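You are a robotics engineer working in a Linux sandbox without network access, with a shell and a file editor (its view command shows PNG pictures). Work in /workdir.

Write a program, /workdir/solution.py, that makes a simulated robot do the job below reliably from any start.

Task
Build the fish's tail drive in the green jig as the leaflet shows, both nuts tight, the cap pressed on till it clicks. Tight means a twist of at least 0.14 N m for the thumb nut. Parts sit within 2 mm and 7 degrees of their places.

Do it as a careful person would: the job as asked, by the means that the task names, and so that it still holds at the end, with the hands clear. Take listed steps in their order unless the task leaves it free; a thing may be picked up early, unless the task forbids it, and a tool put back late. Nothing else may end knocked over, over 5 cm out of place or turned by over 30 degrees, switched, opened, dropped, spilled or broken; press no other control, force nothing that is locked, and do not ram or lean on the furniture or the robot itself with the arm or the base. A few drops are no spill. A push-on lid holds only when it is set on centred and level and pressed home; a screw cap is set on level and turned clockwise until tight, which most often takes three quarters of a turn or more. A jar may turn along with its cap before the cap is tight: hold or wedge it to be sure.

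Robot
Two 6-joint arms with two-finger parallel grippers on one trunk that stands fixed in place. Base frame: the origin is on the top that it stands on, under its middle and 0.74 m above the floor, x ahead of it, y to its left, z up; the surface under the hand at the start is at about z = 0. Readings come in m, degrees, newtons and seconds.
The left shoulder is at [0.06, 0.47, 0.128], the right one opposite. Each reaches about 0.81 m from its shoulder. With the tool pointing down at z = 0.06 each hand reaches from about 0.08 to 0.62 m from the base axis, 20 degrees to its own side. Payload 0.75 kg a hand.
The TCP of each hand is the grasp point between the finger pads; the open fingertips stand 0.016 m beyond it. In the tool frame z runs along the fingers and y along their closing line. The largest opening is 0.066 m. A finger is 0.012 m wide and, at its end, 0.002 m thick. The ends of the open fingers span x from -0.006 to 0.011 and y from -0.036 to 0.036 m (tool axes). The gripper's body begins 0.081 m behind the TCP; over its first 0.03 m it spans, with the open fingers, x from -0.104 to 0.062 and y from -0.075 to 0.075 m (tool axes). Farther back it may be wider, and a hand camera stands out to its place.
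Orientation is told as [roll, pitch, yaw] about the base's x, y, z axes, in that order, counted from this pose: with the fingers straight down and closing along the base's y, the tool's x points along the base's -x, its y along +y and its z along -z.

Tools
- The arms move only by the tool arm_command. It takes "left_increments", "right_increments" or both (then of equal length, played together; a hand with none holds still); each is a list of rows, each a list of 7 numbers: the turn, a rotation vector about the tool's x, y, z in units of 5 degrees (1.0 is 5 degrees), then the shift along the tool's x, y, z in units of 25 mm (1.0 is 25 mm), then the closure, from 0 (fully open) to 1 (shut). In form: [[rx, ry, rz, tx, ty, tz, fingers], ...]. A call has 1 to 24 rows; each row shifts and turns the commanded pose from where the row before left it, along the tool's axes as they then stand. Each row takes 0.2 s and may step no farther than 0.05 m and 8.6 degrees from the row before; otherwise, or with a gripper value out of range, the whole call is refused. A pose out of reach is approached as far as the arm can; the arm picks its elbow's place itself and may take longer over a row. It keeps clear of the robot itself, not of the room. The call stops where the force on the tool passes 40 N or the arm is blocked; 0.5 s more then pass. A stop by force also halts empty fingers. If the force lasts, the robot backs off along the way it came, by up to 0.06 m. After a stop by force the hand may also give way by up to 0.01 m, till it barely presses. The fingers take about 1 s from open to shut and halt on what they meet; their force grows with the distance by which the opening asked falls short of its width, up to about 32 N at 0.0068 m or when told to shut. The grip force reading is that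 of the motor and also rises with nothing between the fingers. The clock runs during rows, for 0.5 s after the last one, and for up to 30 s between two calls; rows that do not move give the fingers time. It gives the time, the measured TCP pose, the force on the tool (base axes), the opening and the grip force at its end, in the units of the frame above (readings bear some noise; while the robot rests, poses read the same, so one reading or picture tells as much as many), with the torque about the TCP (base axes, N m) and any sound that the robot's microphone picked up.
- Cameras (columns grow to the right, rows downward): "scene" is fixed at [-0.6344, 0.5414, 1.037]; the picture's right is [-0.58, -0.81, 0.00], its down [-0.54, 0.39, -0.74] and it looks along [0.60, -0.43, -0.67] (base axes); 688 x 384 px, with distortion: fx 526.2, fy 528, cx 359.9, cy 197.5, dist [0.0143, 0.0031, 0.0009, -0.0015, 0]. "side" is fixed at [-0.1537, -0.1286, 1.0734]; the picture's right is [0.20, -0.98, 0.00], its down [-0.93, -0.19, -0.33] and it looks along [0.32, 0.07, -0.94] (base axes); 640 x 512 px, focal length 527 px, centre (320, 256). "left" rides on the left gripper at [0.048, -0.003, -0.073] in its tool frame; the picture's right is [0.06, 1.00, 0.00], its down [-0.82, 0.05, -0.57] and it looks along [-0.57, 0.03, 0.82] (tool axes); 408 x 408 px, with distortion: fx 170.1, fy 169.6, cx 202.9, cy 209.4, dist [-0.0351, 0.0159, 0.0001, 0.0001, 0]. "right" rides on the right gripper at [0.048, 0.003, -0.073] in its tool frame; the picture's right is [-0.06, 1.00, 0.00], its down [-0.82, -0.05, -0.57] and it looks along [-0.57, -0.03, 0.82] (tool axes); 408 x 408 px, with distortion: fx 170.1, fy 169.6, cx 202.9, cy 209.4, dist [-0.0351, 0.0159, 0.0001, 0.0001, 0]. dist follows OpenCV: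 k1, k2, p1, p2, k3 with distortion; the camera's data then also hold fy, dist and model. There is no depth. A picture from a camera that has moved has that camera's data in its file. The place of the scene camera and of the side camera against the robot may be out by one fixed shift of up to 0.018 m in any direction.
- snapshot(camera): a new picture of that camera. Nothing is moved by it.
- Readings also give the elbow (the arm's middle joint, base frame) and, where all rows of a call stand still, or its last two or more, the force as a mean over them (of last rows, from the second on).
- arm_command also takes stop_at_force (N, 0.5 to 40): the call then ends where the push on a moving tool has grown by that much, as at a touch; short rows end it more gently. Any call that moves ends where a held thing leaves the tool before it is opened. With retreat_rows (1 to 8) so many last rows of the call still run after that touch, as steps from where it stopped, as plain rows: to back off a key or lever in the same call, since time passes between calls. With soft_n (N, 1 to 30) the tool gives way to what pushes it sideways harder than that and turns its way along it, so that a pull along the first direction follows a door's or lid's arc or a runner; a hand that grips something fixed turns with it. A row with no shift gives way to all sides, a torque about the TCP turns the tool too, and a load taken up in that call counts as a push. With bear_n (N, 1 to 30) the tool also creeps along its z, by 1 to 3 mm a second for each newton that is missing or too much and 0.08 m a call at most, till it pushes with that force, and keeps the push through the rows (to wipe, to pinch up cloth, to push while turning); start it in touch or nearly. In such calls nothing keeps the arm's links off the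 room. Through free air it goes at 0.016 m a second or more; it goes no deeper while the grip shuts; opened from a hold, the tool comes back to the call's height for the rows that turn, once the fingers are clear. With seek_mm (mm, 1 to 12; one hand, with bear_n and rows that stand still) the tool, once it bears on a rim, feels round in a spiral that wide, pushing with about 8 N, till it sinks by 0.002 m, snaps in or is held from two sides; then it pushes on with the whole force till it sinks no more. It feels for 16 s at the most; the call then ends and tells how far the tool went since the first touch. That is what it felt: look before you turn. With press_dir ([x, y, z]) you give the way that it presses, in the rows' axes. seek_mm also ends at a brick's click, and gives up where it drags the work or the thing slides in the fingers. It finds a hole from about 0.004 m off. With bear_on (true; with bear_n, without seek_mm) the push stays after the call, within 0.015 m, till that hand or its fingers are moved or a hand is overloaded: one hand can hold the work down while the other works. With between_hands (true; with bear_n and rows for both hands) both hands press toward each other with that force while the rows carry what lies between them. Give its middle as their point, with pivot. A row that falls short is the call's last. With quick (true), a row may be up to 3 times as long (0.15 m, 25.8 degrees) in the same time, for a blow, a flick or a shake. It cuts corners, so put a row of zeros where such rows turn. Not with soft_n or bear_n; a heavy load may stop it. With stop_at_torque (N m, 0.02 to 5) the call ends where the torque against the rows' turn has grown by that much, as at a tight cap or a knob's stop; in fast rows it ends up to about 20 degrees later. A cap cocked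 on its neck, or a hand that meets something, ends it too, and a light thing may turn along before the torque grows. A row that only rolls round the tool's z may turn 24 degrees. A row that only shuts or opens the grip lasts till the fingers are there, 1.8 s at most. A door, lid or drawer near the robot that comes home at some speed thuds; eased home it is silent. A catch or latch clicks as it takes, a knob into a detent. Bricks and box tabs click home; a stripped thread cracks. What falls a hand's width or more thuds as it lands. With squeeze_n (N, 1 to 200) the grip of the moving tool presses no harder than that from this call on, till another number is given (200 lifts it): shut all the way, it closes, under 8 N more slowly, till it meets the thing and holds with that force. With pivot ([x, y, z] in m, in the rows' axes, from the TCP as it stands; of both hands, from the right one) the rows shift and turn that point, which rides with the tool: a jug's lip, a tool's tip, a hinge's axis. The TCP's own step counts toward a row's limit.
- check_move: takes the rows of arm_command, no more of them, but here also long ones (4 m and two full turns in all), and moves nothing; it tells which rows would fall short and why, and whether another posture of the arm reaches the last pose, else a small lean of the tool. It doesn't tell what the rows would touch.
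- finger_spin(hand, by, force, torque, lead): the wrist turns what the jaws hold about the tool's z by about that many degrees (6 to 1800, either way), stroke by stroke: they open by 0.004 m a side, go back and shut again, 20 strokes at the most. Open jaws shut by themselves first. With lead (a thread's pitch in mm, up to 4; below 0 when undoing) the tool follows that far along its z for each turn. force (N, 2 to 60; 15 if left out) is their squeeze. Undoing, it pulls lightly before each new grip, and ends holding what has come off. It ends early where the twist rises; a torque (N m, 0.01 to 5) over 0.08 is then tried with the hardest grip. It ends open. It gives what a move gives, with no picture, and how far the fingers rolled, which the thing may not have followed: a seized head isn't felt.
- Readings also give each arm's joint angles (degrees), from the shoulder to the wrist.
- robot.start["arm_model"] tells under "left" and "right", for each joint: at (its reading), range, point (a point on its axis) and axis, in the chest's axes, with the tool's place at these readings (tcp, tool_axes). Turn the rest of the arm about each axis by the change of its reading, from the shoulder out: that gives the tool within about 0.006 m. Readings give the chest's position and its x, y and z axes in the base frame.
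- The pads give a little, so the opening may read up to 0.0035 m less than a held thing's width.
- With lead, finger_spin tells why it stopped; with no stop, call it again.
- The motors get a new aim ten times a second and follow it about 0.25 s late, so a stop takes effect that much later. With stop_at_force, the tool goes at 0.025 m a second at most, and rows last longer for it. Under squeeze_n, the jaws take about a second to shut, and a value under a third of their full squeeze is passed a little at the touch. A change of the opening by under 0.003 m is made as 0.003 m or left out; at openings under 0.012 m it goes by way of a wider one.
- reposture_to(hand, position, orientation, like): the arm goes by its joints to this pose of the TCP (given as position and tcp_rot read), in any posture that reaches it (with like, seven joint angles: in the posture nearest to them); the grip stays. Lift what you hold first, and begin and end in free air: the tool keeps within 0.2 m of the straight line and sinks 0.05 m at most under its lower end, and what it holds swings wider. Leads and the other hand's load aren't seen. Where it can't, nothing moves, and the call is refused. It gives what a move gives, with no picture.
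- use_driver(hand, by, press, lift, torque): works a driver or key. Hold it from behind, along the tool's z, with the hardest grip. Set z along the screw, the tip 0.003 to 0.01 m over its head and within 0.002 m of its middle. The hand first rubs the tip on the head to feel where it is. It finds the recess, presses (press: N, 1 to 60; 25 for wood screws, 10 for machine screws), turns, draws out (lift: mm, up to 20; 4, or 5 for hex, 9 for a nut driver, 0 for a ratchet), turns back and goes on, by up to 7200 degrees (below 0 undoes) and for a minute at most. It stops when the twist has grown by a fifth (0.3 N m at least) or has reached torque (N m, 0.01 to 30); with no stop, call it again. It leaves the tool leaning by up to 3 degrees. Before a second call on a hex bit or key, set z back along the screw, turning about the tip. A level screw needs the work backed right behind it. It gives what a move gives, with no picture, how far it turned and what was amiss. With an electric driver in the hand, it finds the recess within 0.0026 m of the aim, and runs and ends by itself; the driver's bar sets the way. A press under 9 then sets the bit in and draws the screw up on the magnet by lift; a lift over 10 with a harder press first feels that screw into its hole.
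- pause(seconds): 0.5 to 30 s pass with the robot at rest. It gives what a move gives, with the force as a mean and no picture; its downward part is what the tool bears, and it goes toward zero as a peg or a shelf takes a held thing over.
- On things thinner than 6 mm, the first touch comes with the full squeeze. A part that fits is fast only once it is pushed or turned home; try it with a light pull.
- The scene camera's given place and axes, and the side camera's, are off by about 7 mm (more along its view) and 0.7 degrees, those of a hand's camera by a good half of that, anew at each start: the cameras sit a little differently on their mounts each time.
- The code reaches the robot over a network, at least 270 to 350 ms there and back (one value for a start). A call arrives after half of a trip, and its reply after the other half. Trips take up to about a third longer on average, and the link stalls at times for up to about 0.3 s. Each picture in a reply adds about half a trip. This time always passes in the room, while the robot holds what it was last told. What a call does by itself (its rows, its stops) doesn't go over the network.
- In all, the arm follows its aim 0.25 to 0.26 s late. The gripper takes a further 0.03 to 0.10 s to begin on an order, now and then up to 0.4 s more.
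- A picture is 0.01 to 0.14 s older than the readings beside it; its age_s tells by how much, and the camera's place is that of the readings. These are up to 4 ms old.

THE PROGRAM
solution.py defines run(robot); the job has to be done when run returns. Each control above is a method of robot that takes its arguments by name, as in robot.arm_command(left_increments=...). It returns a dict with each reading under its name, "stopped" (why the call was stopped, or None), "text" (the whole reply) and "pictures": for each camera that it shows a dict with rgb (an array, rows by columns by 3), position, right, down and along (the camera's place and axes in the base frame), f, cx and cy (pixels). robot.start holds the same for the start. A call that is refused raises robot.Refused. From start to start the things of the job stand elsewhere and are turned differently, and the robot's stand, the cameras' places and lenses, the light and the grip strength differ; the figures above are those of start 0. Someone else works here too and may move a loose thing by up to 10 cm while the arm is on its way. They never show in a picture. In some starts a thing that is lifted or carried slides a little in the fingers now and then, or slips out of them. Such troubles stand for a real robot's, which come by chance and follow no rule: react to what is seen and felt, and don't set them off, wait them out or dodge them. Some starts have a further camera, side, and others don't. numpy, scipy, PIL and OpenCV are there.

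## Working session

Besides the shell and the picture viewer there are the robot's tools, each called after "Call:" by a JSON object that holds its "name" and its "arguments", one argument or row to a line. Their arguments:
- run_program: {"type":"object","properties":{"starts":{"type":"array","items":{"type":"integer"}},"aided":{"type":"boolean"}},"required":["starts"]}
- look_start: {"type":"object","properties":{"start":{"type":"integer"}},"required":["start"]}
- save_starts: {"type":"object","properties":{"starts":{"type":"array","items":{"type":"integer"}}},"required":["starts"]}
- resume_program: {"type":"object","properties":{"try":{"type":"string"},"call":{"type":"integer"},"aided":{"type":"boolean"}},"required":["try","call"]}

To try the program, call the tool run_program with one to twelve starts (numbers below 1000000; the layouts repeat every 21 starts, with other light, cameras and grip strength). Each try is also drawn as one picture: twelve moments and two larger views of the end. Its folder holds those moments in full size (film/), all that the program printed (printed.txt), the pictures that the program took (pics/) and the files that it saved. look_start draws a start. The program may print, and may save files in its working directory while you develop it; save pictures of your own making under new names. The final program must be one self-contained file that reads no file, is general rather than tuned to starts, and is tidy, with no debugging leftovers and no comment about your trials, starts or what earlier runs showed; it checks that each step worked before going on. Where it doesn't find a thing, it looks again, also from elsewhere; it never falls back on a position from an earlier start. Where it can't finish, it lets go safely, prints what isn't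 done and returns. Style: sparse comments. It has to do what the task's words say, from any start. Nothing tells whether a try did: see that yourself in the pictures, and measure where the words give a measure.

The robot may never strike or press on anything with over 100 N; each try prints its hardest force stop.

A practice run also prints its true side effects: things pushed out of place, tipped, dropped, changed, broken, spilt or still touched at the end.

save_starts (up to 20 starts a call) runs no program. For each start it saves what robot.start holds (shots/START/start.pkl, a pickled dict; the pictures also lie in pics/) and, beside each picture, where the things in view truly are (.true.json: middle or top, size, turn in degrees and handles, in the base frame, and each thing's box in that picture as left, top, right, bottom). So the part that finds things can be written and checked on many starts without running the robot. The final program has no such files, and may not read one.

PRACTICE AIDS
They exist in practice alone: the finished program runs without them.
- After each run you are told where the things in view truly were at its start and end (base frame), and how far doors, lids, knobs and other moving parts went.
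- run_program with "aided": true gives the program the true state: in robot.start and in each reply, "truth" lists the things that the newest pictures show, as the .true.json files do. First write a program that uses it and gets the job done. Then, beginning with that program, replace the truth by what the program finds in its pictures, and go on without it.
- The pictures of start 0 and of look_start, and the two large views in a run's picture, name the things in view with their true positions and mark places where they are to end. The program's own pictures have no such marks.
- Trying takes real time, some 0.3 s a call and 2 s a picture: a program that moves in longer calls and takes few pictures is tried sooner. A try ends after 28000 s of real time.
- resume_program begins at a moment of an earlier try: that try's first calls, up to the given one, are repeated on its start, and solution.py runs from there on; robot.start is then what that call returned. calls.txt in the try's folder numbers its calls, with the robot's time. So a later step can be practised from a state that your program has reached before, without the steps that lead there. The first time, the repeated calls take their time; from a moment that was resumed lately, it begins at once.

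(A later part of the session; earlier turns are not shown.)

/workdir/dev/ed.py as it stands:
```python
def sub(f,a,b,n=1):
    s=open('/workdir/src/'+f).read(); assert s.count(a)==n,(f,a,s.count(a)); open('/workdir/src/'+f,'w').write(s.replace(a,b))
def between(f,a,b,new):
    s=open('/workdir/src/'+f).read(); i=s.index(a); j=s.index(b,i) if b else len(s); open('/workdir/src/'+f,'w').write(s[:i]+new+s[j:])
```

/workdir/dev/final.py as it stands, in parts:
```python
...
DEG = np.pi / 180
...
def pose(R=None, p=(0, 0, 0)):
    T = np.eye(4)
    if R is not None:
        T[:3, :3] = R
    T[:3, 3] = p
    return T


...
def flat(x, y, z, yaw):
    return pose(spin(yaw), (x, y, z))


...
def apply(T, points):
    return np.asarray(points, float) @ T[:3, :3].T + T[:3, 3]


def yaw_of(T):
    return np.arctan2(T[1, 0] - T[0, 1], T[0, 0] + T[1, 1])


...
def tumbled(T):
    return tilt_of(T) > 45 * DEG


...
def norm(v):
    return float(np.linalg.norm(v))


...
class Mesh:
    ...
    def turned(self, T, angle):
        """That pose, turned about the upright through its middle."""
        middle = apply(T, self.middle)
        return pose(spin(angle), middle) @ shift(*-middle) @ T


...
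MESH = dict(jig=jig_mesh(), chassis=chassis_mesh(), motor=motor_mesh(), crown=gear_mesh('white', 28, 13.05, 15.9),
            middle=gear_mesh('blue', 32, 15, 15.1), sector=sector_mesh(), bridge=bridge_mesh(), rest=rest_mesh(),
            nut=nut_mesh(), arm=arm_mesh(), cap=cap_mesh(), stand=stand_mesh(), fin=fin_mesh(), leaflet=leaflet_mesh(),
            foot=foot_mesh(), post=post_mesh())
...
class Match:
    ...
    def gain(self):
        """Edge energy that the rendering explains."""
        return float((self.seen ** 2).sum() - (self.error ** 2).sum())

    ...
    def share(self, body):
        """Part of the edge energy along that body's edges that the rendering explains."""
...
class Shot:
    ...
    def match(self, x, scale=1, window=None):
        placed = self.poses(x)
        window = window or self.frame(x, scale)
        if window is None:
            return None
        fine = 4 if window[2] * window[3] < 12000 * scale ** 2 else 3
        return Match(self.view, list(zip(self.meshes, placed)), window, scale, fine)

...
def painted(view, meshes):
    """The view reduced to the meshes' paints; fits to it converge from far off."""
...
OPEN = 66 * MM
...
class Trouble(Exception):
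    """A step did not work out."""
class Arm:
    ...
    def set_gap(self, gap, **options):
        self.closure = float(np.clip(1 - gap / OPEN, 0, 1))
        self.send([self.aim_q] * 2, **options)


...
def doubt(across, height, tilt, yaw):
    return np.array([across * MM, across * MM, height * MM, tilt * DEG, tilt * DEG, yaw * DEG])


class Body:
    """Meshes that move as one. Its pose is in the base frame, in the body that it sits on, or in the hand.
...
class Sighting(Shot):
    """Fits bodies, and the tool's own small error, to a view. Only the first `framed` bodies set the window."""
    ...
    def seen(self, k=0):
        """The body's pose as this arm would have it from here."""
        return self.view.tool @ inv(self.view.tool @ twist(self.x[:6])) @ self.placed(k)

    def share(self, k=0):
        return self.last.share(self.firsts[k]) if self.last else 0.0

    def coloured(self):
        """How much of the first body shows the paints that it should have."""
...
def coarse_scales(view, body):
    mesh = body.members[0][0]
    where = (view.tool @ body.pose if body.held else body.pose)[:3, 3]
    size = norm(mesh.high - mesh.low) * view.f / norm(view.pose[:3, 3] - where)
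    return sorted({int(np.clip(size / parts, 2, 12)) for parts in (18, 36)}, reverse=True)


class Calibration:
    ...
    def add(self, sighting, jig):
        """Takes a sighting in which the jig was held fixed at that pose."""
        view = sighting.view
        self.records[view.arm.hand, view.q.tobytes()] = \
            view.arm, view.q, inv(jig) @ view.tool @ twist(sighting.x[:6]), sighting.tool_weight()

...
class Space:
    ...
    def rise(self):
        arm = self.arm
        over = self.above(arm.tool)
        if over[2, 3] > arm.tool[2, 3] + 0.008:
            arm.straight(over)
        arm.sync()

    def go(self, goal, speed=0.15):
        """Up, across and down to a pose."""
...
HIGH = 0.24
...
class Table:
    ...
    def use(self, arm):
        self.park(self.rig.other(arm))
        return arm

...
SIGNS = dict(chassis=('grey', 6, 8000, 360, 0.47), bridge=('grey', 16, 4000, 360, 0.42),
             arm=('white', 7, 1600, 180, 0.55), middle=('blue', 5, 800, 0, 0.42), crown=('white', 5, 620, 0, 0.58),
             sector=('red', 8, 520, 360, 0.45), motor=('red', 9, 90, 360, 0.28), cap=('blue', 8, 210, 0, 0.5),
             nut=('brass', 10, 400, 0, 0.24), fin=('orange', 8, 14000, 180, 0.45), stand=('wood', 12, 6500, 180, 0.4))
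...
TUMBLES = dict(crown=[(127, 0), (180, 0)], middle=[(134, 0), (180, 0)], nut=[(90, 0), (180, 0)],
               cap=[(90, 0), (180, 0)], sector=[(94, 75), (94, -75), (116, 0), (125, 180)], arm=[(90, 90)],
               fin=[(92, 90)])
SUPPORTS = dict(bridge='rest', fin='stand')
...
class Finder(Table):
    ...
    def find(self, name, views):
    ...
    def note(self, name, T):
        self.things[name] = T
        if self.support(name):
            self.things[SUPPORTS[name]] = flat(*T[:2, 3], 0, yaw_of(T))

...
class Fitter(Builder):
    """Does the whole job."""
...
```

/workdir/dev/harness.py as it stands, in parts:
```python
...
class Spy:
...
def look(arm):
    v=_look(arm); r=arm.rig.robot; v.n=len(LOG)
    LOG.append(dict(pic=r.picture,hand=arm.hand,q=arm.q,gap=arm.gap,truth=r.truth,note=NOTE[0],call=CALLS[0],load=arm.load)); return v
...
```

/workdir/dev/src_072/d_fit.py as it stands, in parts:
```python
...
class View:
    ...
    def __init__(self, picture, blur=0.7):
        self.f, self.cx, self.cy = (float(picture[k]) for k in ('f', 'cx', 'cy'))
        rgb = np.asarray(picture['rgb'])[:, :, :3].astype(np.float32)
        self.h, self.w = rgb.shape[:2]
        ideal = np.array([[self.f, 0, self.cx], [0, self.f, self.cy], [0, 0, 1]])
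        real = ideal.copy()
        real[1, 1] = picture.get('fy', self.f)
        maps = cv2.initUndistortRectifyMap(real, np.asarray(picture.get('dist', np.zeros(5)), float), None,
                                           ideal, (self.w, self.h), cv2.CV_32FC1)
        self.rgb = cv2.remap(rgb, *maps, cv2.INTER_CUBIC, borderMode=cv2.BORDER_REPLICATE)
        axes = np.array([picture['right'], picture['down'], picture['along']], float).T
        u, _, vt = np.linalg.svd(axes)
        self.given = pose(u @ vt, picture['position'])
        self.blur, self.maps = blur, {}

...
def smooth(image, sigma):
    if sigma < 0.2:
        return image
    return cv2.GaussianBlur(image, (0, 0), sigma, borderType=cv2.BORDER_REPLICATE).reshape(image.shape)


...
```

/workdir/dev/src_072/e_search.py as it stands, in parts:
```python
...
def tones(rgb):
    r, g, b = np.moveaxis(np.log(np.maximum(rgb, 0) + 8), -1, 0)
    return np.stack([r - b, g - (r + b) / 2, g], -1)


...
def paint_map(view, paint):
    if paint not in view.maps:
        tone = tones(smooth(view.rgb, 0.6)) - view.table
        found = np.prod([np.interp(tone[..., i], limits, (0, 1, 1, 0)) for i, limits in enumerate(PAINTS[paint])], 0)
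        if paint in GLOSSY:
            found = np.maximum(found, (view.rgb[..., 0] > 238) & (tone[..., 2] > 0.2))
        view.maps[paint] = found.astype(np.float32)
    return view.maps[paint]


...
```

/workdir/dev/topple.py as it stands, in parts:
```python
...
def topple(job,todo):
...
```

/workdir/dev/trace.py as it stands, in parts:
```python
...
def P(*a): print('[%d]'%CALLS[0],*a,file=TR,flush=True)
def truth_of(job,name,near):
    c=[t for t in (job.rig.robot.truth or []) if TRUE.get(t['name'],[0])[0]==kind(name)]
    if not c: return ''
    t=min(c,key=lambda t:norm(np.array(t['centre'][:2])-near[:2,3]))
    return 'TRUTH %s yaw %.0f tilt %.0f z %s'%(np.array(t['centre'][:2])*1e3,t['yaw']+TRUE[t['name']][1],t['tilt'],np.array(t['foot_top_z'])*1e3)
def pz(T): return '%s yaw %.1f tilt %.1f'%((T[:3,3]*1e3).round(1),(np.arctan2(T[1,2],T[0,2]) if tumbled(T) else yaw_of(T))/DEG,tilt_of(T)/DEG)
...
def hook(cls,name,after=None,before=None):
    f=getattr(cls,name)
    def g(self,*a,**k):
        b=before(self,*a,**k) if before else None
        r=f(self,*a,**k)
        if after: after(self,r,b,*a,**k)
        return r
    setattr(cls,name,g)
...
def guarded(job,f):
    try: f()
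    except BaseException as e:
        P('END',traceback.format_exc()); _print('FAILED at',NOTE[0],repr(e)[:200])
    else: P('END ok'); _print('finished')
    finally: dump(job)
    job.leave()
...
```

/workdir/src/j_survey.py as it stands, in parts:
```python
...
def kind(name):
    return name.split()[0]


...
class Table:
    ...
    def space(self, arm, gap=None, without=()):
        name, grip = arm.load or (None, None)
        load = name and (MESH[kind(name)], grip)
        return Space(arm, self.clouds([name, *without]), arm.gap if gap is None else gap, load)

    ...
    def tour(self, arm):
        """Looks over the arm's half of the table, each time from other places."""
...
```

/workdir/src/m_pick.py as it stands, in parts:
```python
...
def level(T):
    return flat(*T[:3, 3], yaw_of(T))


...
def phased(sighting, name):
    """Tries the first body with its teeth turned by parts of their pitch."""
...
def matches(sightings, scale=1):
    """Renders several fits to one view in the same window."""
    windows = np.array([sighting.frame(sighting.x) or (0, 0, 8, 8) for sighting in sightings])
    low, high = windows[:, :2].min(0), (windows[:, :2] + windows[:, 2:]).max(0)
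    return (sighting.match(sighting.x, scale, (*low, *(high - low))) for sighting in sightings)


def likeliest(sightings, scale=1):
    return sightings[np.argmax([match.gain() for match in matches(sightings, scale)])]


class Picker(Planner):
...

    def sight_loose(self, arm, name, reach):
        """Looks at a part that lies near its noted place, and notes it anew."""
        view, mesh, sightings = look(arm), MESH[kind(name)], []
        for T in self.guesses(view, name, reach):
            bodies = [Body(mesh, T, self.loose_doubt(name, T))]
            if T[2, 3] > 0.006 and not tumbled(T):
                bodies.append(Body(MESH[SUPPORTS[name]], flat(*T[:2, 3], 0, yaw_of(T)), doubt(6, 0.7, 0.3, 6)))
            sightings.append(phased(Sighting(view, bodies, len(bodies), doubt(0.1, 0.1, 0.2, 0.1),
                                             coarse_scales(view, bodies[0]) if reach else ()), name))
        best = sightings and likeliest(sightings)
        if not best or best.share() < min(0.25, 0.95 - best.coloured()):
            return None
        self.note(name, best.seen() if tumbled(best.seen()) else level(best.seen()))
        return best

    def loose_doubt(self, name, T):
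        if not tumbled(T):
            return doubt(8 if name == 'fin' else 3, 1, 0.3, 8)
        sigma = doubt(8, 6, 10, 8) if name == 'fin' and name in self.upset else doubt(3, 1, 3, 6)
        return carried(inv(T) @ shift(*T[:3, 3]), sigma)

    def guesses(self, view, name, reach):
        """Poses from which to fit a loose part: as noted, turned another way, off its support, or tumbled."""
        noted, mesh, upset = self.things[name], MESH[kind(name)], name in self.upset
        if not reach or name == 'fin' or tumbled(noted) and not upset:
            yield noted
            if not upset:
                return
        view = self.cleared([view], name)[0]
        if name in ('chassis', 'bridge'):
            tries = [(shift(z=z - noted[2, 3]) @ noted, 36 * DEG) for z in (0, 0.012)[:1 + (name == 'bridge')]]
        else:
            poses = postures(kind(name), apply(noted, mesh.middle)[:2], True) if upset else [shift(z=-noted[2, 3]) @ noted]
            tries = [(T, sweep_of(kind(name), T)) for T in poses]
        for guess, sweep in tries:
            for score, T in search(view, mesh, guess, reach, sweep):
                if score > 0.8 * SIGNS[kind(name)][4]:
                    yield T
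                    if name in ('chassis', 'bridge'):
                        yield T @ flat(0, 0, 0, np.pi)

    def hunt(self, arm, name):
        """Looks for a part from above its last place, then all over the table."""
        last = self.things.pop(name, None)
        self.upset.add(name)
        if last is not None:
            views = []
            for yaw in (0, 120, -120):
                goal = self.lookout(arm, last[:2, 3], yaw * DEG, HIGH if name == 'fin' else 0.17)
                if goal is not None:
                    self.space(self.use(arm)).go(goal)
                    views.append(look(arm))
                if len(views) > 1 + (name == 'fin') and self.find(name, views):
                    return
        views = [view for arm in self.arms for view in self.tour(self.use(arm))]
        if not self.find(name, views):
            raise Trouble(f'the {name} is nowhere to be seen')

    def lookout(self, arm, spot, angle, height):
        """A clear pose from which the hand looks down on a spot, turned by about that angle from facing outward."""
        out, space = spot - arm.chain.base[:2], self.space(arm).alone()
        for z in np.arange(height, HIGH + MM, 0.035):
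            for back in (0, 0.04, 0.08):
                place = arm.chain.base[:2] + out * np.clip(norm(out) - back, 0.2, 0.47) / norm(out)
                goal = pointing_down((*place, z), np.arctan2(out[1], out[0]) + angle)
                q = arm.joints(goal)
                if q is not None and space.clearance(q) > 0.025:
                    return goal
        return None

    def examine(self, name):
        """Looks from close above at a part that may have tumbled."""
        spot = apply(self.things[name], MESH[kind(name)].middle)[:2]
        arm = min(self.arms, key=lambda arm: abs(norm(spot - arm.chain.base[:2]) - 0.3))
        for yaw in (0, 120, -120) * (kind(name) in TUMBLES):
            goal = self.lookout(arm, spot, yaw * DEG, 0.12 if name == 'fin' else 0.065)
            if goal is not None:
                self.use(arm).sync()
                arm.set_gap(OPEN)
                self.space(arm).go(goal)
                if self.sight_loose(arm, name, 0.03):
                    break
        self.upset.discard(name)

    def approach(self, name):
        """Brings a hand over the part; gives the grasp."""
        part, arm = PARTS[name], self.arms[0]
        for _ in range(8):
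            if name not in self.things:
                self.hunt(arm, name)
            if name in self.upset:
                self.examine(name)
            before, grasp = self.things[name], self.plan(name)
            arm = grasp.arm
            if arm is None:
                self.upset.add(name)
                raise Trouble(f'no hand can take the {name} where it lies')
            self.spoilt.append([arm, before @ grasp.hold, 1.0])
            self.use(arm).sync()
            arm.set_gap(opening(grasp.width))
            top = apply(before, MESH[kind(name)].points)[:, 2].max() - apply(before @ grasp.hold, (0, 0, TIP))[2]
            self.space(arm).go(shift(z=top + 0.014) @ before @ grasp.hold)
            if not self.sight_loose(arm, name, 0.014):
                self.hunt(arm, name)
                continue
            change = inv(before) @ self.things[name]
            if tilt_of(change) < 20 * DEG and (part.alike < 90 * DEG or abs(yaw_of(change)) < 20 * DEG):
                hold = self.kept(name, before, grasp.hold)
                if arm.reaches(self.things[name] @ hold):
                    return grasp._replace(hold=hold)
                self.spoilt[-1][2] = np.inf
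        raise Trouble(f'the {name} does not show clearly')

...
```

```bash
cd /workdir; cat dev/trace.py; cat src/i_space.py src/j_survey.py
```

```text
# tracing wrappers for the build layer
exec(open('/workdir/dev/harness.py').read())
import functools,traceback,resource
TR=open('trace.txt','w')
def P(*a): print('[%d]'%CALLS[0],*a,file=TR,flush=True)
def truth_of(job,name,near):
    c=[t for t in (job.rig.robot.truth or []) if TRUE.get(t['name'],[0])[0]==kind(name)]
    if not c: return ''
    t=min(c,key=lambda t:norm(np.array(t['centre'][:2])-near[:2,3]))
    return 'TRUTH %s yaw %.0f tilt %.0f z %s'%(np.array(t['centre'][:2])*1e3,t['yaw']+TRUE[t['name']][1],t['tilt'],np.array(t['foot_top_z'])*1e3)
def pz(T): return '%s yaw %.1f tilt %.1f'%((T[:3,3]*1e3).round(1),(np.arctan2(T[1,2],T[0,2]) if tumbled(T) else yaw_of(T))/DEG,tilt_of(T)/DEG)
def r1(v): return np.round(v,1)
def hook(cls,name,after=None,before=None):
    f=getattr(cls,name)
    def g(self,*a,**k):
        b=before(self,*a,**k) if before else None
        r=f(self,*a,**k)
        if after: after(self,r,b,*a,**k)
        return r
    setattr(cls,name,g)
def _loose(job,s,b,arm,name,reach):
    if s: draw(s); P(' loose',name,'pic',s.view.n,'share %.2f'%s.share(),'moved',r1(untwist(inv(b)@job.things[name])*U),pz(job.things[name]),truth_of(job,name,b))
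    else: P(' loose',name,'NOT SEEN pic',len(LOG)-1,truth_of(job,name,b))
hook(Picker,'sight_loose',_loose,lambda job,arm,name,reach:job.things[name])
hook(Planner,'plan',lambda job,r,b,name:sys._getframe(2).f_code.co_name=='approach' and P('plan',name,'cost %.1f'%r[0],r[1] and r[1].hand,r[1] and 'yaw %.0f lean %.0f width %.0f'%(heading(r[2])/DEG,(np.pi-tilt_of(r[2]))/DEG,r[3]*1e3)))
def _pick(job,arm,b,name):
    s=HELD[0]; draw(s); P(' held',name,'pic',s.view.n,'share %.2f'%s.share(),'change',r1(s.x[7:14]*np.r_[U,1e3]),'gap %.1f'%(arm.gap*1e3),truth_of(job,name,arm.tool)); HELD[0]=None
hook(Picker,'pick',_pick)
HELD=[None]
def _slid(job,r,b,s):
    if len(s.bodies)==1: HELD[0]=s
    if r is not None: P('   SLID',s.view.n,r1(untwist(shift(-PAD,0,.004-TIP)@r@inv(s.placed(0))@shift(PAD,0,TIP-.004))*U))
hook(Picker,'slid',_slid)
def _works(job,r,b,view,bodies,name,scales=()):
    arm=view.arm; s,seat=r
    if not bodies[0].held: return
    draw(s); P(' works',name,'pic',s.view.n,'shares',np.array([s.share(k) for k in range(len(s.bodies))]),'tool',r1(s.x[:6]*U),'first',r1(s.x[7:14]*np.r_[U,1e3]),'off',r1(untwist(inv(seat)@arm.tool@s.placed(0))*U))
hook(Builder,'sight_works',_works)
def _seated(job,r,b,view,name):
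    s,off=r; draw(s); P(' seated',name,'pic',view.n,'shares',np.array([s.share(k) for k in range(len(s.bodies))]),'tool',r1(s.x[:6]*U),'col %.2f'%s.coloured(),'off',r1(untwist(off)*U),truth_of(job,name,job.seat(name)))
hook(Builder,'sight_seated',_seated)
LAST=[None]
def _offset(job,r,b,arm,seat):
    if LAST[0]!=CALLS[0]: P('   offset',r1(np.array(r)*1e3),'xy',r1(((arm.tool@arm.load[1])[:2,3]-seat[:2,3])*1e3),'F',arm.force)
    LAST[0]=CALLS[0]
hook(Builder,'offset',_offset)
hook(Builder,'wiggle',None,lambda job,*a:P('   WIGGLE'))
hook(Builder,'offer',lambda job,r,b,*a:r is None and P('   NOT ENTERED'),lambda job,arm,yaw,nudge,seek:P('  OFFER',nudge[:2]*1e3))
hook(Builder,'lower',lambda job,r,b,*a:r or P('   NOT LOWERED'))
hook(Builder,'ease_down',None,lambda job,*a:P('  EASE DOWN'))
hook(Builder,'let_go',None,lambda job,arm:P('  LET GO swing %.1f'%(job.swing/DEG)))
hook(Picker,'put_down',None,lambda job,*a:P('  PUT BACK'))
hook(Planner,'berth',lambda job,r,b,arm:P('  BERTH',pz(r),'cpu %.0f'%(time.process_time()-b)),lambda job,arm:time.process_time())
hook(Picker,'make_room',lambda job,r,b,spot,cost:b is not None and norm(b-job.things['fin'])>1e-4 and P(' ROOM',pz(b),'->',pz(job.things['fin'])),lambda job,spot,cost:job.things.get('fin'))
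hook(Picker,'shut',lambda job,r,b,arm,name,grip,width:arm.load or P('  SHUT FAILED gap %.1f'%(r*1e3)))
hook(Arm,'reaches',lambda arm,r,b,goal:r or P('  NO REACH'))
hook(Arm,'feel',lambda arm,r,b,**k:P('   SEEK went',r1((arm.tool-b)[:3,3]*1e3),'F',arm.force),lambda arm,**k:arm.tool)
hook(Arm,'sync',lambda arm,r,b:sys._getframe(2).f_code.co_name=='feel' and P('   sync moved',r1((arm.tool-b[0])[:3,3]*1e3),'F before',b[1]),lambda arm:(arm.tool,arm.force))
hook(Arm,'roll',lambda arm,r,b,angle,step,**k:P('   roll %.0f ->%.1f twist %.2f'%(angle/DEG,arm.q[5]*arm.chain.clockwise/DEG,arm.twist),'' if r else arm.rig.reply['stopped'][:60]) if angle>13*DEG or abs(arm.twist)>.075 else None)
hook(Builder,'inspect',lambda job,r,b,arm,name,rise=0:P(' CHECK',name,r,truth_of(job,name,job.seat(name))))
hook(Picker,'examine',None,lambda job,name:P(' EXAMINE',name))
hook(Picker,'hunt',lambda job,r,b,arm,name:P(' HUNTED',name,pz(job.things[name]),truth_of(job,name,job.things[name])),lambda job,arm,name:P(' HUNT',name))
def _note(tag):
    def f(job,name=''): NOTE[0]=tag+' '+name; P('====',NOTE[0],'t=%.0f'%job.rig.robot.time,'cpu %.0f'%time.process_time(),'mem %.0f'%(resource.getrusage(0).ru_maxrss/1e3))
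    return f
hook(Builder,'install',lambda job,r,b,name:save_state(job,name.replace(' ','')),_note('install'))
hook(Fitter,'tighten',lambda job,r,b,name:save_state(job,'tight'+name[-1]),_note('tighten'))
hook(Fitter,'press_cap',lambda job,r,b:save_state(job,'pressed'),_note('press'))
hook(Finder,'take_stock',lambda job,r,b:(save_state(job,'stock'),P('missing',[n for n in LOOSE if n not in job.things])))
_call=Rig.call; KNOWN={}
def call(self,control,**k):
    r=_call(self,control,**k)
    if r.get('heard') or r['stopped']: P('   !!',r.get('heard') or '',(r['stopped'] or '')[:200])
    held=[kind(a.load[0]) for a in self.arms if a.load]
    for t in r.get('truth') or []:
        n=TRUE.get(t['name'],[t['name']])[0]; c=np.array(t['centre']); old=KNOWN.setdefault(n,[])
        if n in held: KNOWN[n]=[]; continue
        if len(old)>=1+(n=='nut') and min(norm(c-o) for o in old)>.0035:
            k=int(np.argmin([norm(c-o) for o in old])); P('   ?? MOVED',n,old[k]*1e3,c*1e3,'tilt',t['tilt']); old[k]=c
        elif all(norm(c-o)>.0035 for o in old): old.append(c)
    return r
Rig.call=call
_print=print
def print(*a,**k):
    _print(*a,**k)
    if 'file' not in k: P('PRINT',*a)
def guarded(job,f):
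    try: f()
    except BaseException as e:
        P('END',traceback.format_exc()); _print('FAILED at',NOTE[0],repr(e)[:200])
    else: P('END ok'); _print('finished')
    finally: dump(job)
    job.leave()
def _beside(job,r,b,view,off):
    s=SIGHT[0]; draw(s); t=[t for t in job.rig.robot.truth or [] if t['name']=='tail fin']
    P(' beside pic',view.n,'shares',np.array([s.share(k) for k in range(len(s.bodies))]),'col %.2f'%s.coloured(),'tool',r1(s.x[:6]*U),'from',r1(untwist(off@flat(0,0,0,-np.pi*(off[0,0]<0)))*U),'to',r is not None and r1(untwist(r@flat(0,0,0,-np.pi*(off[0,0]<0)))*U),t and 'TRUE h %.0f tilt %.0f'%(t[0]['centre'][2]*1e3-137.3,t[0]['tilt']))
hook(Builder,'sight_beside',_beside)
SIGHT=[None]
hook(Sighting,'__init__',lambda s,r,b,*a,**k:SIGHT.__setitem__(0,s))


# ---------------------------------------------------------------- free space

FLOOR = 0.068
# Rails, hand camera, rear bracket and wrist, as corners in the tool frame.
HAND = [(-32, -77, -112, 32, 77, -79), (25, -15, -100, 63, 15, -62), (-106, -28, -170, -20, 28, -92),
        (-35, -35, -230, 35, 35, -110)]
FINGER = [(-4.5, 0, 8, 10, 5, 16), (-8, 0, -2, 12, 9.5, 8), (-13, 0, -16, 15, 16, -2), (-21, 0, -38, 19, 26, -16),
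          (-26, 4, -84, 28, 26, -38)]


def box_distance(points, low, high):
    outside = np.maximum(np.maximum(low[:, None] - points, points - high[:, None]), 0)
    return np.sqrt((outside ** 2).sum(2).min()) if len(points) else 1.0


def line_distance(points, a, b):
    along = np.clip((points - a) @ (b - a) / ((b - a) @ (b - a)), 0, 1)
    return np.sqrt(((points - a - along[:, None] * (b - a)) ** 2).sum(1).min())


class Space:
    """Clearance of one arm, with its jaws at some gap and what they hold, from a cloud of obstacles."""

    def __init__(self, arm, clouds, gap, load=None):
        self.arm, self.load = arm, load
        other = arm.rig.other(arm)
        T, _, joints = other.chain.links(other.q)
        limbs = [np.linspace(a, b, 12) for a, b in zip(joints[1:], [*joints[2:], T[:3, 3]])]
        self.limbs = np.concatenate(limbs)
        self.points = np.concatenate(clouds)
        off_base = np.linalg.norm(self.points[:, :2] - arm.chain.base[:2], axis=1) > 0.08
        self.tall = self.points[(self.points[:, 2] > 0.08) & off_base]
        fingers = np.array(FINGER) * MM + np.array([0, 1, 0, 0, 1, 0]) * gap / 2
        boxes = np.concatenate([np.array(HAND) * MM, fingers, fingers[:, [0, 4, 2, 3, 1, 5]] * [1, -1, 1, 1, -1, 1]])
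        self.low, self.high = boxes[:, :3], boxes[:, 3:]

    def alone(self):
        """The same with empty jaws, once the other arm is out of the way."""
        self.limbs, self.load = self.limbs[:1], None
        return self

    def clearance(self, q):
        T, _, joints = self.arm.chain.links(q + self.arm.errors[:6])
        local = apply(inv(T), self.points)
        near = local[(np.abs(local[:, :2]) < 0.16).all(1) & (local[:, 2] < 0.06)]
        gaps = [box_distance(near, self.low, self.high),
                box_distance(apply(inv(T), self.limbs), self.low, self.high) - 0.11,
                line_distance(self.tall, joints[1], joints[2]) - 0.055,
                line_distance(self.tall, joints[2], joints[4]) - 0.035]
        if self.load:
            mesh, grip = self.load
            gaps.append(box_distance(apply(inv(grip), local), mesh.low[None], mesh.high[None]))
        return min(gaps)

    def lowest(self, T):
        ends = [apply(T, [[0, 0.04, TIP], [0, -0.04, TIP]])]
        if self.load:
            ends.append(apply(T @ self.load[1], self.load[0].points))
        return np.concatenate(ends)[:, 2].min()

    def passable(self, q0, q1, margin, floor):
        count = int(np.abs((q1 - q0) * [0.5, 0.5, 0.4, 0.2, 0.2, 0.12]).sum() / 0.015) + 1
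        parts = (np.arange(count) + 1) / count
        return all(self.clearance(q) > margin and self.lowest(self.arm.true(q)) > floor
                   for q in (q0 + (q1 - q0) * part for part in parts[np.argsort(parts * 7.3 % 1)]))

    def route(self, q0, q1, margin=0.02):
        """Joint readings that lead from q0 to q1 round the obstacles, or None."""
        margin = min(margin, 0.85 * self.clearance(q0), 0.85 * self.clearance(q1))
        floor = min(FLOOR, *(self.lowest(self.arm.true(q)) for q in (q0, q1))) - 0.006
        if self.passable(q0, q1, margin, floor):
            return [q1]
        weight = np.array([0.5, 0.4, 0.3, 0.2, 0.2, 0.06])
        random = np.random.default_rng(0)
        trees = [([q0], [-1]), ([q1], [-1])]
        for attempt in range(700):
            q = self.waypoint(q0, q1, random, min(1.0, 0.25 + attempt / 150))
            if q is None or self.clearance(q) < margin:
                continue
            joined = []
            for nodes, parents in trees:
                order = np.argsort([norm((q - node) * weight) for node in nodes])
                parent = next((k for k in order[:3] if self.passable(nodes[k], q, margin, floor)), None)
                if parent is not None:
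                    nodes.append(q)
                    parents.append(parent)
                    joined.append(len(nodes) - 1)
            if len(joined) == 2:
                halves = []
                for (nodes, parents), k in zip(trees, joined):
                    halves.append([])
                    while k >= 0:
                        halves[-1].append(nodes[k])
                        k = parents[k]
                return self.shortened(halves[0][::-1] + halves[1][1:], margin, floor)
        return None

    def waypoint(self, q0, q1, random, stray):
        part = random.choice([0.0, 1.0, random.random(), random.random()])
        q = q0 + (q1 - q0) * part
        q[5] += random.normal() * stray
        T = self.arm.true(q)
        place = T[:3, 3] + np.r_[random.normal(size=2) * 0.1 * stray, random.random() * 0.25 * stray ** 0.5]
        q = self.arm.joints(pointing_down(place, heading(T)), q)
        return q if q is not None and place[2] < 0.32 and q[2] > 0.2 and q[4] > 0.3 else None

    def shortened(self, path, margin, floor):
        kept = [0]
        while kept[-1] < len(path) - 1:
            kept.append(next(k for k in range(len(path) - 1, kept[-1], -1)
                             if k == kept[-1] + 1 or self.passable(path[kept[-1]], path[k], margin, floor)))
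        return [path[k] for k in kept[1:]]

    def above(self, T):
        """That pose, lifted to the height for travel."""
        options = [shift(z=max(FLOOR - self.lowest(T), 0) + rise) @ T for rise in np.arange(0, 0.1, 0.01)]
        readings = [self.arm.joints(option) for option in options]
        gaps = np.array([-1 if q is None else min(self.clearance(q), 0.022) for q in readings])
        return options[np.argmax(gaps > gaps.max() - 0.002)]

    def rise(self):
        arm = self.arm
        over = self.above(arm.tool)
        if over[2, 3] > arm.tool[2, 3] + 0.008:
            arm.straight(over)
        arm.sync()

    def go(self, goal, speed=0.15):
        """Up, across and down to a pose."""
        arm = self.arm
        over = self.above(goal)
        q1 = arm.joints(over)
        if q1 is None:
            raise Trouble(f'out of the {arm.hand} arm\'s reach')
        self.rise()
        path = self.route(arm.q, q1)
        if path is None:
            raise Trouble(f'no way for the {arm.hand} arm')
        for q in path:
            arm.follow([q], speed)
        if over[2, 3] > goal[2, 3] + MM:
            arm.straight(goal)


# ---------------------------------------------------------------- survey

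# Places and headings, for the left arm, from which its half of the table is looked at.
STATIONS = [(0.22, 0.39, -90), (0.31, 0.30, -20), (0.22, 0.24, -90), (0.09, 0.22, -175), (0.20, 0.10, -110),
            (0.28, 0.12, 20)]
HIGH = 0.24
HOME = np.array([0.2, 0, 0.13])


def kind(name):
    return name.split()[0]


def parked(arm):
    return norm(arm.tool[:3, 3] - arm.chain.base - HOME) < 0.03


class Table:
    """Knows where things are, and moves the arms among them."""

    def __init__(self, robot):
        self.rig = Rig(robot)
        self.arms = self.rig.arms
        self.things = {'post': np.eye(4), **{f'foot {arm.hand}': shift(*arm.chain.base[:2]) for arm in self.arms}}
        self.views, self.calibration, self.area, self.upset = [], None, None, set()

    def side(self, arm):
        return np.sign(arm.chain.base[1])

    def clouds(self, without):
        return [apply(T, MESH[kind(name)].cloud) for name, T in self.things.items() if name not in without]

    def space(self, arm, gap=None, without=()):
        name, grip = arm.load or (None, None)
        load = name and (MESH[kind(name)], grip)
        return Space(arm, self.clouds([name, *without]), arm.gap if gap is None else gap, load)

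    def park(self, arm):
        if not parked(arm):
            self.space(arm).go(pointing_down(arm.chain.base + HOME, 0), 0.2)

    def use(self, arm):
        self.park(self.rig.other(arm))
        return arm

    def tour(self, arm):
        """Looks over the arm's half of the table, each time from other places."""
        stations, views = np.array(STATIONS), []
        for x, y, yaw in stations + (np.roll(stations, -1, 0) - stations) * (0.4 * arm.tours % 1):
            goal = pointing_down((x, self.side(arm) * y, HIGH), self.side(arm) * yaw * DEG)
            q, space = arm.joints(goal), self.space(arm)
            if q is not None and space.clearance(q) > 0.015:
                space.go(goal, 0.2)
                views.append(look(arm))
        arm.tours += 1
        self.views += views
        return views

    def find_jig(self, view):
        mesh, best = MESH['jig'], None
        for spots, area in blobs(view, 'green', 0.01):
            if 0.005 < area < 0.025 and norm(spots.mean(0)) < 0.36:
                long = np.linalg.eigh(np.cov(spots.T))[1][:, 1]
                guess = flat(*spots.mean(0), 0, np.arctan2(long[1], long[0]))
                sighting = self.sight_jig(view, search(view, mesh, guess, 0.03, 60 * DEG)[0][1], doubt(15, 15, 3, 3))
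                if sighting and (not best or sighting.share() > best.share()):
                    best = sighting
        return best

    def sight_jig(self, view, T, sigma):
        body = Body(MESH['jig'], T)
        if visible(view, body) < 0.45:
            return None
        sighting = Sighting(view, [body], tool=sigma, coarse=coarse_scales(view, body), scales=(3, 2, 1))
        return sighting if sighting.share() > 0.5 else None

    def calibrate_by(self, view):
        """Adds a view of the empty jig to the calibration."""
        known = self.calibration
        sigma = known and known.tool_doubt(view.arm, view.q)
        if known and norm(sigma[3:]) < 1.5 * DEG:
            sighting = self.sight_jig(register(view), known.jig, 3 * sigma)
        else:
            sighting = self.find_jig(register(view))
        if sighting:
            jig = sighting.bodies[0].pose
            self.calibration = known = known or Calibration(self.arms, jig)
            known.add(sighting, jig @ flat(0, 0, 0, np.pi * (abs(wrap(yaw_of(jig) - yaw_of(known.jig))) > np.pi / 2)))
            known.solve()
            self.things['jig'] = known.jig
        return sighting

    def survey(self):
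        for arm in self.arms:
            arm.sync()
            out = arm.tool[:2, 3] - arm.chain.base[:2]
            place = arm.chain.base[:2] + out * min(1, 0.45 / norm(out))
            self.space(arm).go(pointing_down((*place, HIGH), heading(arm.tool)))
        for arm in self.arms[::-1]:
            views = self.tour(self.use(arm))
            calibrate_camera(arm, views[:4])
            arm.table = table_tone([register(view) for view in views])
            for view in views[::-1]:
                self.calibrate_by(view)
        if not self.calibration:
            raise Trouble('the jig is nowhere to be seen')

    def circle_jig(self, arm):
        """Close looks at the jig with the wrist turned many ways."""
        jig = self.things['jig'][:3, 3]
        toward = np.arctan2(*(jig - arm.chain.base)[1::-1])
        for angle, z in ((-140, 0.15), (-70, 0.11), (0, 0.14), (70, 0.11), (140, 0.15)):
            yaw = toward + angle * DEG
            goal = pointing_down(jig + spin(yaw) @ [0.01, 0, z], yaw)
            q, space = arm.joints(goal), self.space(arm)
            if q is not None and space.clearance(q) > 0.025:
                space.go(goal)
                self.views.append(look(arm))
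                self.calibrate_by(self.views[-1])
```

```bash
cd /workdir; export OMP_NUM_THREADS=1 OPENBLAS_NUM_THREADS=1; python - <<'E'
exec(open('dev/ed.py').read())
between('m_pick.py',"    def sight_loose(self","    def loose_doubt",'''    def fit_loose(self, view, name, T, rough):
        bodies = [Body(MESH[kind(name)], T, self.loose_doubt(name, T))]
        if T[2, 3] > 0.006 and not tumbled(T):
            bodies.append(Body(MESH[SUPPORTS[name]], flat(*T[:2, 3], 0, yaw_of(T)), doubt(6, 0.7, 0.3, 6)))
        coarse = coarse_scales(view, bodies[0]) if rough else ()
        return phased(Sighting(view, bodies, len(bodies), doubt(0.1, 0.1, 0.2, 0.1), coarse), name)

    def believe(self, name, sighting):
        """Notes a loose part anew if the picture bears that fit out."""
        credible = sighting.share() > min(0.25, 0.95 - sighting.coloured())
        if credible:
            self.note(name, sighting.seen() if tumbled(sighting.seen()) else level(sighting.seen()))
        return credible

    def sight_loose(self, arm, name, reach):
        """Looks at a part that lies near its noted place; tells whether it is there."""
        view = look(arm)
        # The side of a nut glitters, so only its outline is of use.
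        if kind(name) == 'nut' and tumbled(self.things[name]):
            view = painted(view, [MESH['nut']])
        sightings = [self.fit_loose(view, name, T, reach > 0) for T in self.guesses(view, name, reach)]
        return bool(sightings) and self.believe(name, likeliest(sightings))

''')
sub('m_pick.py','''                if score > 0.8 * SIGNS[kind(name)][4]:
                    yield T
                    if name in ('chassis', 'bridge'):
                        yield T @ flat(0, 0, 0, np.pi)
''','''                ways = 2 if name in ('chassis', 'bridge') else 8 if kind(name) == 'nut' and sweep else 1
                if score > 0.8 * SIGNS[kind(name)][4]:
                    yield from (mesh.turned(T, 2 * np.pi * k / ways) for k in range(ways))
''')
between('m_pick.py',"    def hunt(self","    def lookout",'''    def glimpses(self, arm, spot, height):
        """Views down on a spot from three sides."""
        self.space(self.use(arm)).rise()
        arm.set_gap(OPEN)
        for yaw in (0, 120, -120):
            goal = self.lookout(arm, spot, yaw * DEG, height)
            if goal is not None:
                self.space(arm).go(goal)
                yield look(arm)

    def hunt(self, arm, name):
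        """Looks for a part from above its last place, then all over the table."""
        last, views = self.things.pop(name, None), []
        self.upset.add(name)
        for view in () if last is None else self.glimpses(arm, last[:2, 3], HIGH if name == 'fin' else 0.17):
            views.append(view)
            if len(views) > 1 + (name == 'fin') and self.find(name, views):
                return
        views = [view for arm in self.arms for view in self.tour(self.use(arm))]
        if not self.find(name, views):
            raise Trouble(f'the {name} is nowhere to be seen')

''')
between('m_pick.py',"    def examine(self","    def approach",'''    def examine(self, name):
        """Looks closely at a part that may have tumbled, and notes it as most of the pictures have it."""
        mesh = MESH[kind(name)]
        spot = apply(self.things[name], mesh.middle)[:2]
        arm = min(self.arms, key=lambda arm: abs(norm(spot - arm.chain.base[:2]) - 0.3))
        views = list(self.glimpses(arm, spot, 0.12 if name == 'fin' else 0.065)) if kind(name) in TUMBLES else []
        views.sort(key=lambda view: norm(view.pose[:3, 3] - (*spot, 0)))
        guesses = next(filter(None, (list(self.guesses(view, name, 0.03)) for view in views)), None)
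        if guesses:
            fits = [[self.fit_loose(picture, name, T, True) for T in guesses]
                    for view in views for picture in (painted(view, [mesh]), view)]
            gains = np.array([[match.gain() for match in matches(row)] for row in fits])
            best = np.argmax((gains / gains.max(1, keepdims=True).clip(1)).sum(0))
            self.believe(name, max((row[best] for row in fits), key=Sighting.share))
        self.upset.discard(name)

''')
s=open('dev/trace.py').read()
s=s.replace('''def _loose(job,s,b,arm,name,reach):
    if s: draw''','''BEL=[None]
hook(Picker,'believe',lambda job,r,b,name,s:BEL.__setitem__(0,s))
def _loose(job,s,b,arm,name,reach):
    s=s and BEL[0]
    if s: draw''').replace("hook(Picker,'examine',None,lambda job,name:P(' EXAMINE',name))","hook(Picker,'examine',lambda job,r,b,name:P(' EXAMINED',name,BEL[0] and 'pic %d share %.2f'%(BEL[0].view.n,BEL[0].share()),pz(job.things[name]),truth_of(job,name,job.things[name]),'cpu %.0f'%(time.process_time()-b)),lambda job,name:(BEL.__setitem__(0,None),time.process_time())[1])")
open('dev/trace.py','w').write(s)
E
grep -n "def draw" -A12 dev/harness.py; python dev/lint.py | tail -5; cat > solution.py <<'E'
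exec(open('/workdir/dev/topple.py').read())
def run(robot):
    job=Fitter(Spy(robot)); topple(job,['nut 1','nut 2']); guarded(job,job.build)
E
```

```text
20:def draw(s,name=None,k=2):
21-    v=s.view; a=overlay(v,list(zip(s.meshes,s.poses(s.x))),(0,0,408,408),k,0.7,'%d %s'%(v.n,NOTE[0]),0.45)
22-    cv2.imwrite(name or 'ov_%03d.jpg'%v.n,a)
23-def dump(job):
24-    pickle.dump(dict(log=LOG,moves=MOVES,start=job.rig.robot.start,arms={a.hand:dict(errors=a.errors,mount=a.mount,blur=a.blur,table=a.table) for a in job.arms},things=job.things),open('log.pkl','wb'))
25-def save_state(job,name):
26-    c=job.calibration
27-    st=dict(arms=[{k:v for k,v in vars(a).items() if k!='rig'} for a in job.arms],
28-            job={k:v for k,v in vars(job).items() if k not in('rig','arms','views','calibration') and not callable(v)},
29-            cal={**{k:v for k,v in vars(c).items() if k not in('arms','records')},'records':{k:(v[0].hand,*v[1:]) for k,v in c.records.items()}})
30-    for a in st['arms']: a['chain']=vars(a['chain'])
31-    st['start']=job.rig.robot.start; st['call']=CALLS[0]
32-    pickle.dump(st,open('state_%s.pkl'%name,'wb')); globals().get('P',print)('STATE',name,'call',CALLS[0],'t=%.0f'%job.rig.robot.time)
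unused fitted in sight_seated
unused pitch in sight_seated
unknown attrs {'cost', 'astype'}
never used ['force']
long lines [337, 753, 1238, 1301, 1721, 1943, 1966, 1970, 2076, 2234, 2506] lines 2798
```

```bash
cd /workdir; export OMP_NUM_THREADS=1 OPENBLAS_NUM_THREADS=1; python - <<'E'
exec(open('dev/ed.py').read())
sub('d_fit.py',"        self.rgb = cv2.remap(rgb,","        self.rgb = self.photo = cv2.remap(rgb,")
sub('e_search.py',"tone = tones(smooth(view.rgb, 0.6)) - view.table","tone = tones(smooth(view.photo, 0.6)) - view.table")
sub('e_search.py',"(view.rgb[..., 0] > 238)","(view.photo[..., 0] > 238)")
E
python dev/lint.py | tail -3
```

```text
unknown attrs {'astype', 'cost'}
never used ['force']
long lines [337, 753, 1238, 1301, 1721, 1943, 1966, 1970, 2076, 2234, 2506] lines 2798
```

Call:
{"name": "run_program", "arguments": {
  "starts": [304,308],
  "aided": true
}}

```text
start 304: the program ran to its end; ended at 2483 s after 1259 calls; force stops 0; side effects: none; picture: runs/074_start304/film.png
truly, at the start (base frame, m): drive chassis middle [0.076, 0.243, 0.024], turned 18.0 degrees; drive motor middle [0.304, -0.04, 0.008], turned -43.0 degrees; crown gear middle [0.184, 0.331, 0.008], turned 154.0 degrees; middle gear middle [0.047, 0.077, 0.008], turned -111.0 degrees; sector gear middle [0.246, -0.099, 0.017], turned 14.0 degrees; gear bridge middle [0.032, -0.215, 0.015], turned -108.0 degrees; fin arm middle [0.153, -0.27, 0.011], turned 31.0 degrees; tail fin middle [0.277, -0.313, 0.095], turned -4.0 degrees; thumb nut middle [0.146, -0.179, 0.008], turned 49.0 degrees; thumb nut middle [0.035, -0.343, 0.008], turned 173.0 degrees; shaft cap middle [0.322, -0.409, 0.007], turned 113.0 degrees; leaflet middle [0.51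, -0.066, 0.133], turned -96.0 degrees; fin stand middle [0.277, -0.313, 0.012], turned -94.0 degrees
truly, at the end (base frame, m): drive chassis middle [0.165, 0.0, 0.034], turned -90.0 degrees; drive motor middle [0.166, 0.042, 0.022], turned -90.0 degrees; crown gear middle [0.165, 0.013, 0.022], turned 119.0 degrees; middle gear middle [0.165, -0.007, 0.03], turned 153.0 degrees; sector gear middle [0.165, -0.032, 0.046], turned -89.0 degrees; gear bridge middle [0.165, 0.001, 0.042], turned -91.0 degrees; fin arm middle [0.165, -0.034, 0.058], turned -89.0 degrees; tail fin middle [0.165, -0.034, 0.137], turned -89.0 degrees; thumb nut middle [0.165, 0.071, 0.053], turned -16.0 degrees; thumb nut middle [0.165, -0.071, 0.053], turned -123.0 degrees; shaft cap middle [0.165, -0.034, 0.062], turned -107.0 degrees; fin stand middle [0.277, -0.314, 0.012], turned -94.0 degrees; bridge rest middle [0.031, -0.217, 0.006], turned -108.0 degrees
toppled; trying again
the nut 1 fell beside its seat; trying again
the nut 1 has to be taken anew; trying again
the nut 1 has to be taken anew; trying again
the nut 1 has to be taken anew; trying again
the nut 1 has to be taken anew; trying again
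the nut 1 has to be taken anew; trying again
toppled; trying again
the nut 2 fell beside its seat; trying again
the nut 2 has to be taken anew; trying again
finished

start 308: the program ran to its end; ended at 2217 s after 1070 calls; force stops 0; side effects: none; picture: runs/074_start308/film.png
truly, at the start (base frame, m): drive chassis middle [0.182, 0.199, 0.024], turned 50.0 degrees; drive motor middle [0.255, 0.342, 0.008], turned 86.0 degrees; crown gear middle [0.303, -0.045, 0.008], turned -80.0 degrees; middle gear middle [0.359, 0.174, 0.008], turned -154.0 degrees; sector gear middle [0.029, 0.14, 0.017], turned -99.0 degrees; gear bridge middle [0.117, -0.276, 0.015], turned -123.0 degrees; fin arm middle [0.265, -0.175, 0.011], turned -154.0 degrees; tail fin middle [0.282, -0.386, 0.095], turned 21.0 degrees; thumb nut middle [0.063, 0.074, 0.008], turned 82.0 degrees; thumb nut middle [-0.019, -0.309, 0.008], turned -3.0 degrees; shaft cap middle [0.005, -0.191, 0.007], turned 64.0 degrees; leaflet middle [0.496, -0.016, 0.133], turned -92.0 degrees; fin stand middle [0.282, -0.386, 0.012], turned -69.0 degrees; bridge rest middle [0.115, -0.279, 0.006], turned -123.0 degrees
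truly, at the end (base frame, m): drive chassis middle [0.165, -0.05, 0.034], turned -90.0 degrees; drive motor middle [0.165, -0.008, 0.022], turned -91.0 degrees; crown gear middle [0.165, -0.037, 0.022], turned -66.0 degrees; middle gear middle [0.165, -0.057, 0.03], turned -74.0 degrees; sector gear middle [0.165, -0.082, 0.046], turned -89.0 degrees; gear bridge middle [0.165, -0.049, 0.042], turned -91.0 degrees; fin arm middle [0.165, -0.084, 0.058], turned 91.0 degrees; tail fin middle [0.165, -0.085, 0.137], turned 91.0 degrees; thumb nut middle [0.166, 0.021, 0.053], turned 14.0 degrees; thumb nut middle [0.165, -0.121, 0.053], turned 150.0 degrees; shaft cap middle [0.165, -0.084, 0.062], turned 29.0 degrees; fin stand middle [0.281, -0.387, 0.012], turned -69.0 degrees; bridge rest middle [0.115, -0.279, 0.006], turned -123.0 degrees
toppled; trying again
the nut 1 fell beside its seat; trying again
the nut 1 has to be taken anew; trying again
the nut 1 has to be taken anew; trying again
the nut 1 has to be taken anew; trying again
toppled; trying again
the nut 2 fell beside its seat; trying again
the nut 2 has to be taken anew; trying again
the fin is not between the fingers; trying again
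finished
```

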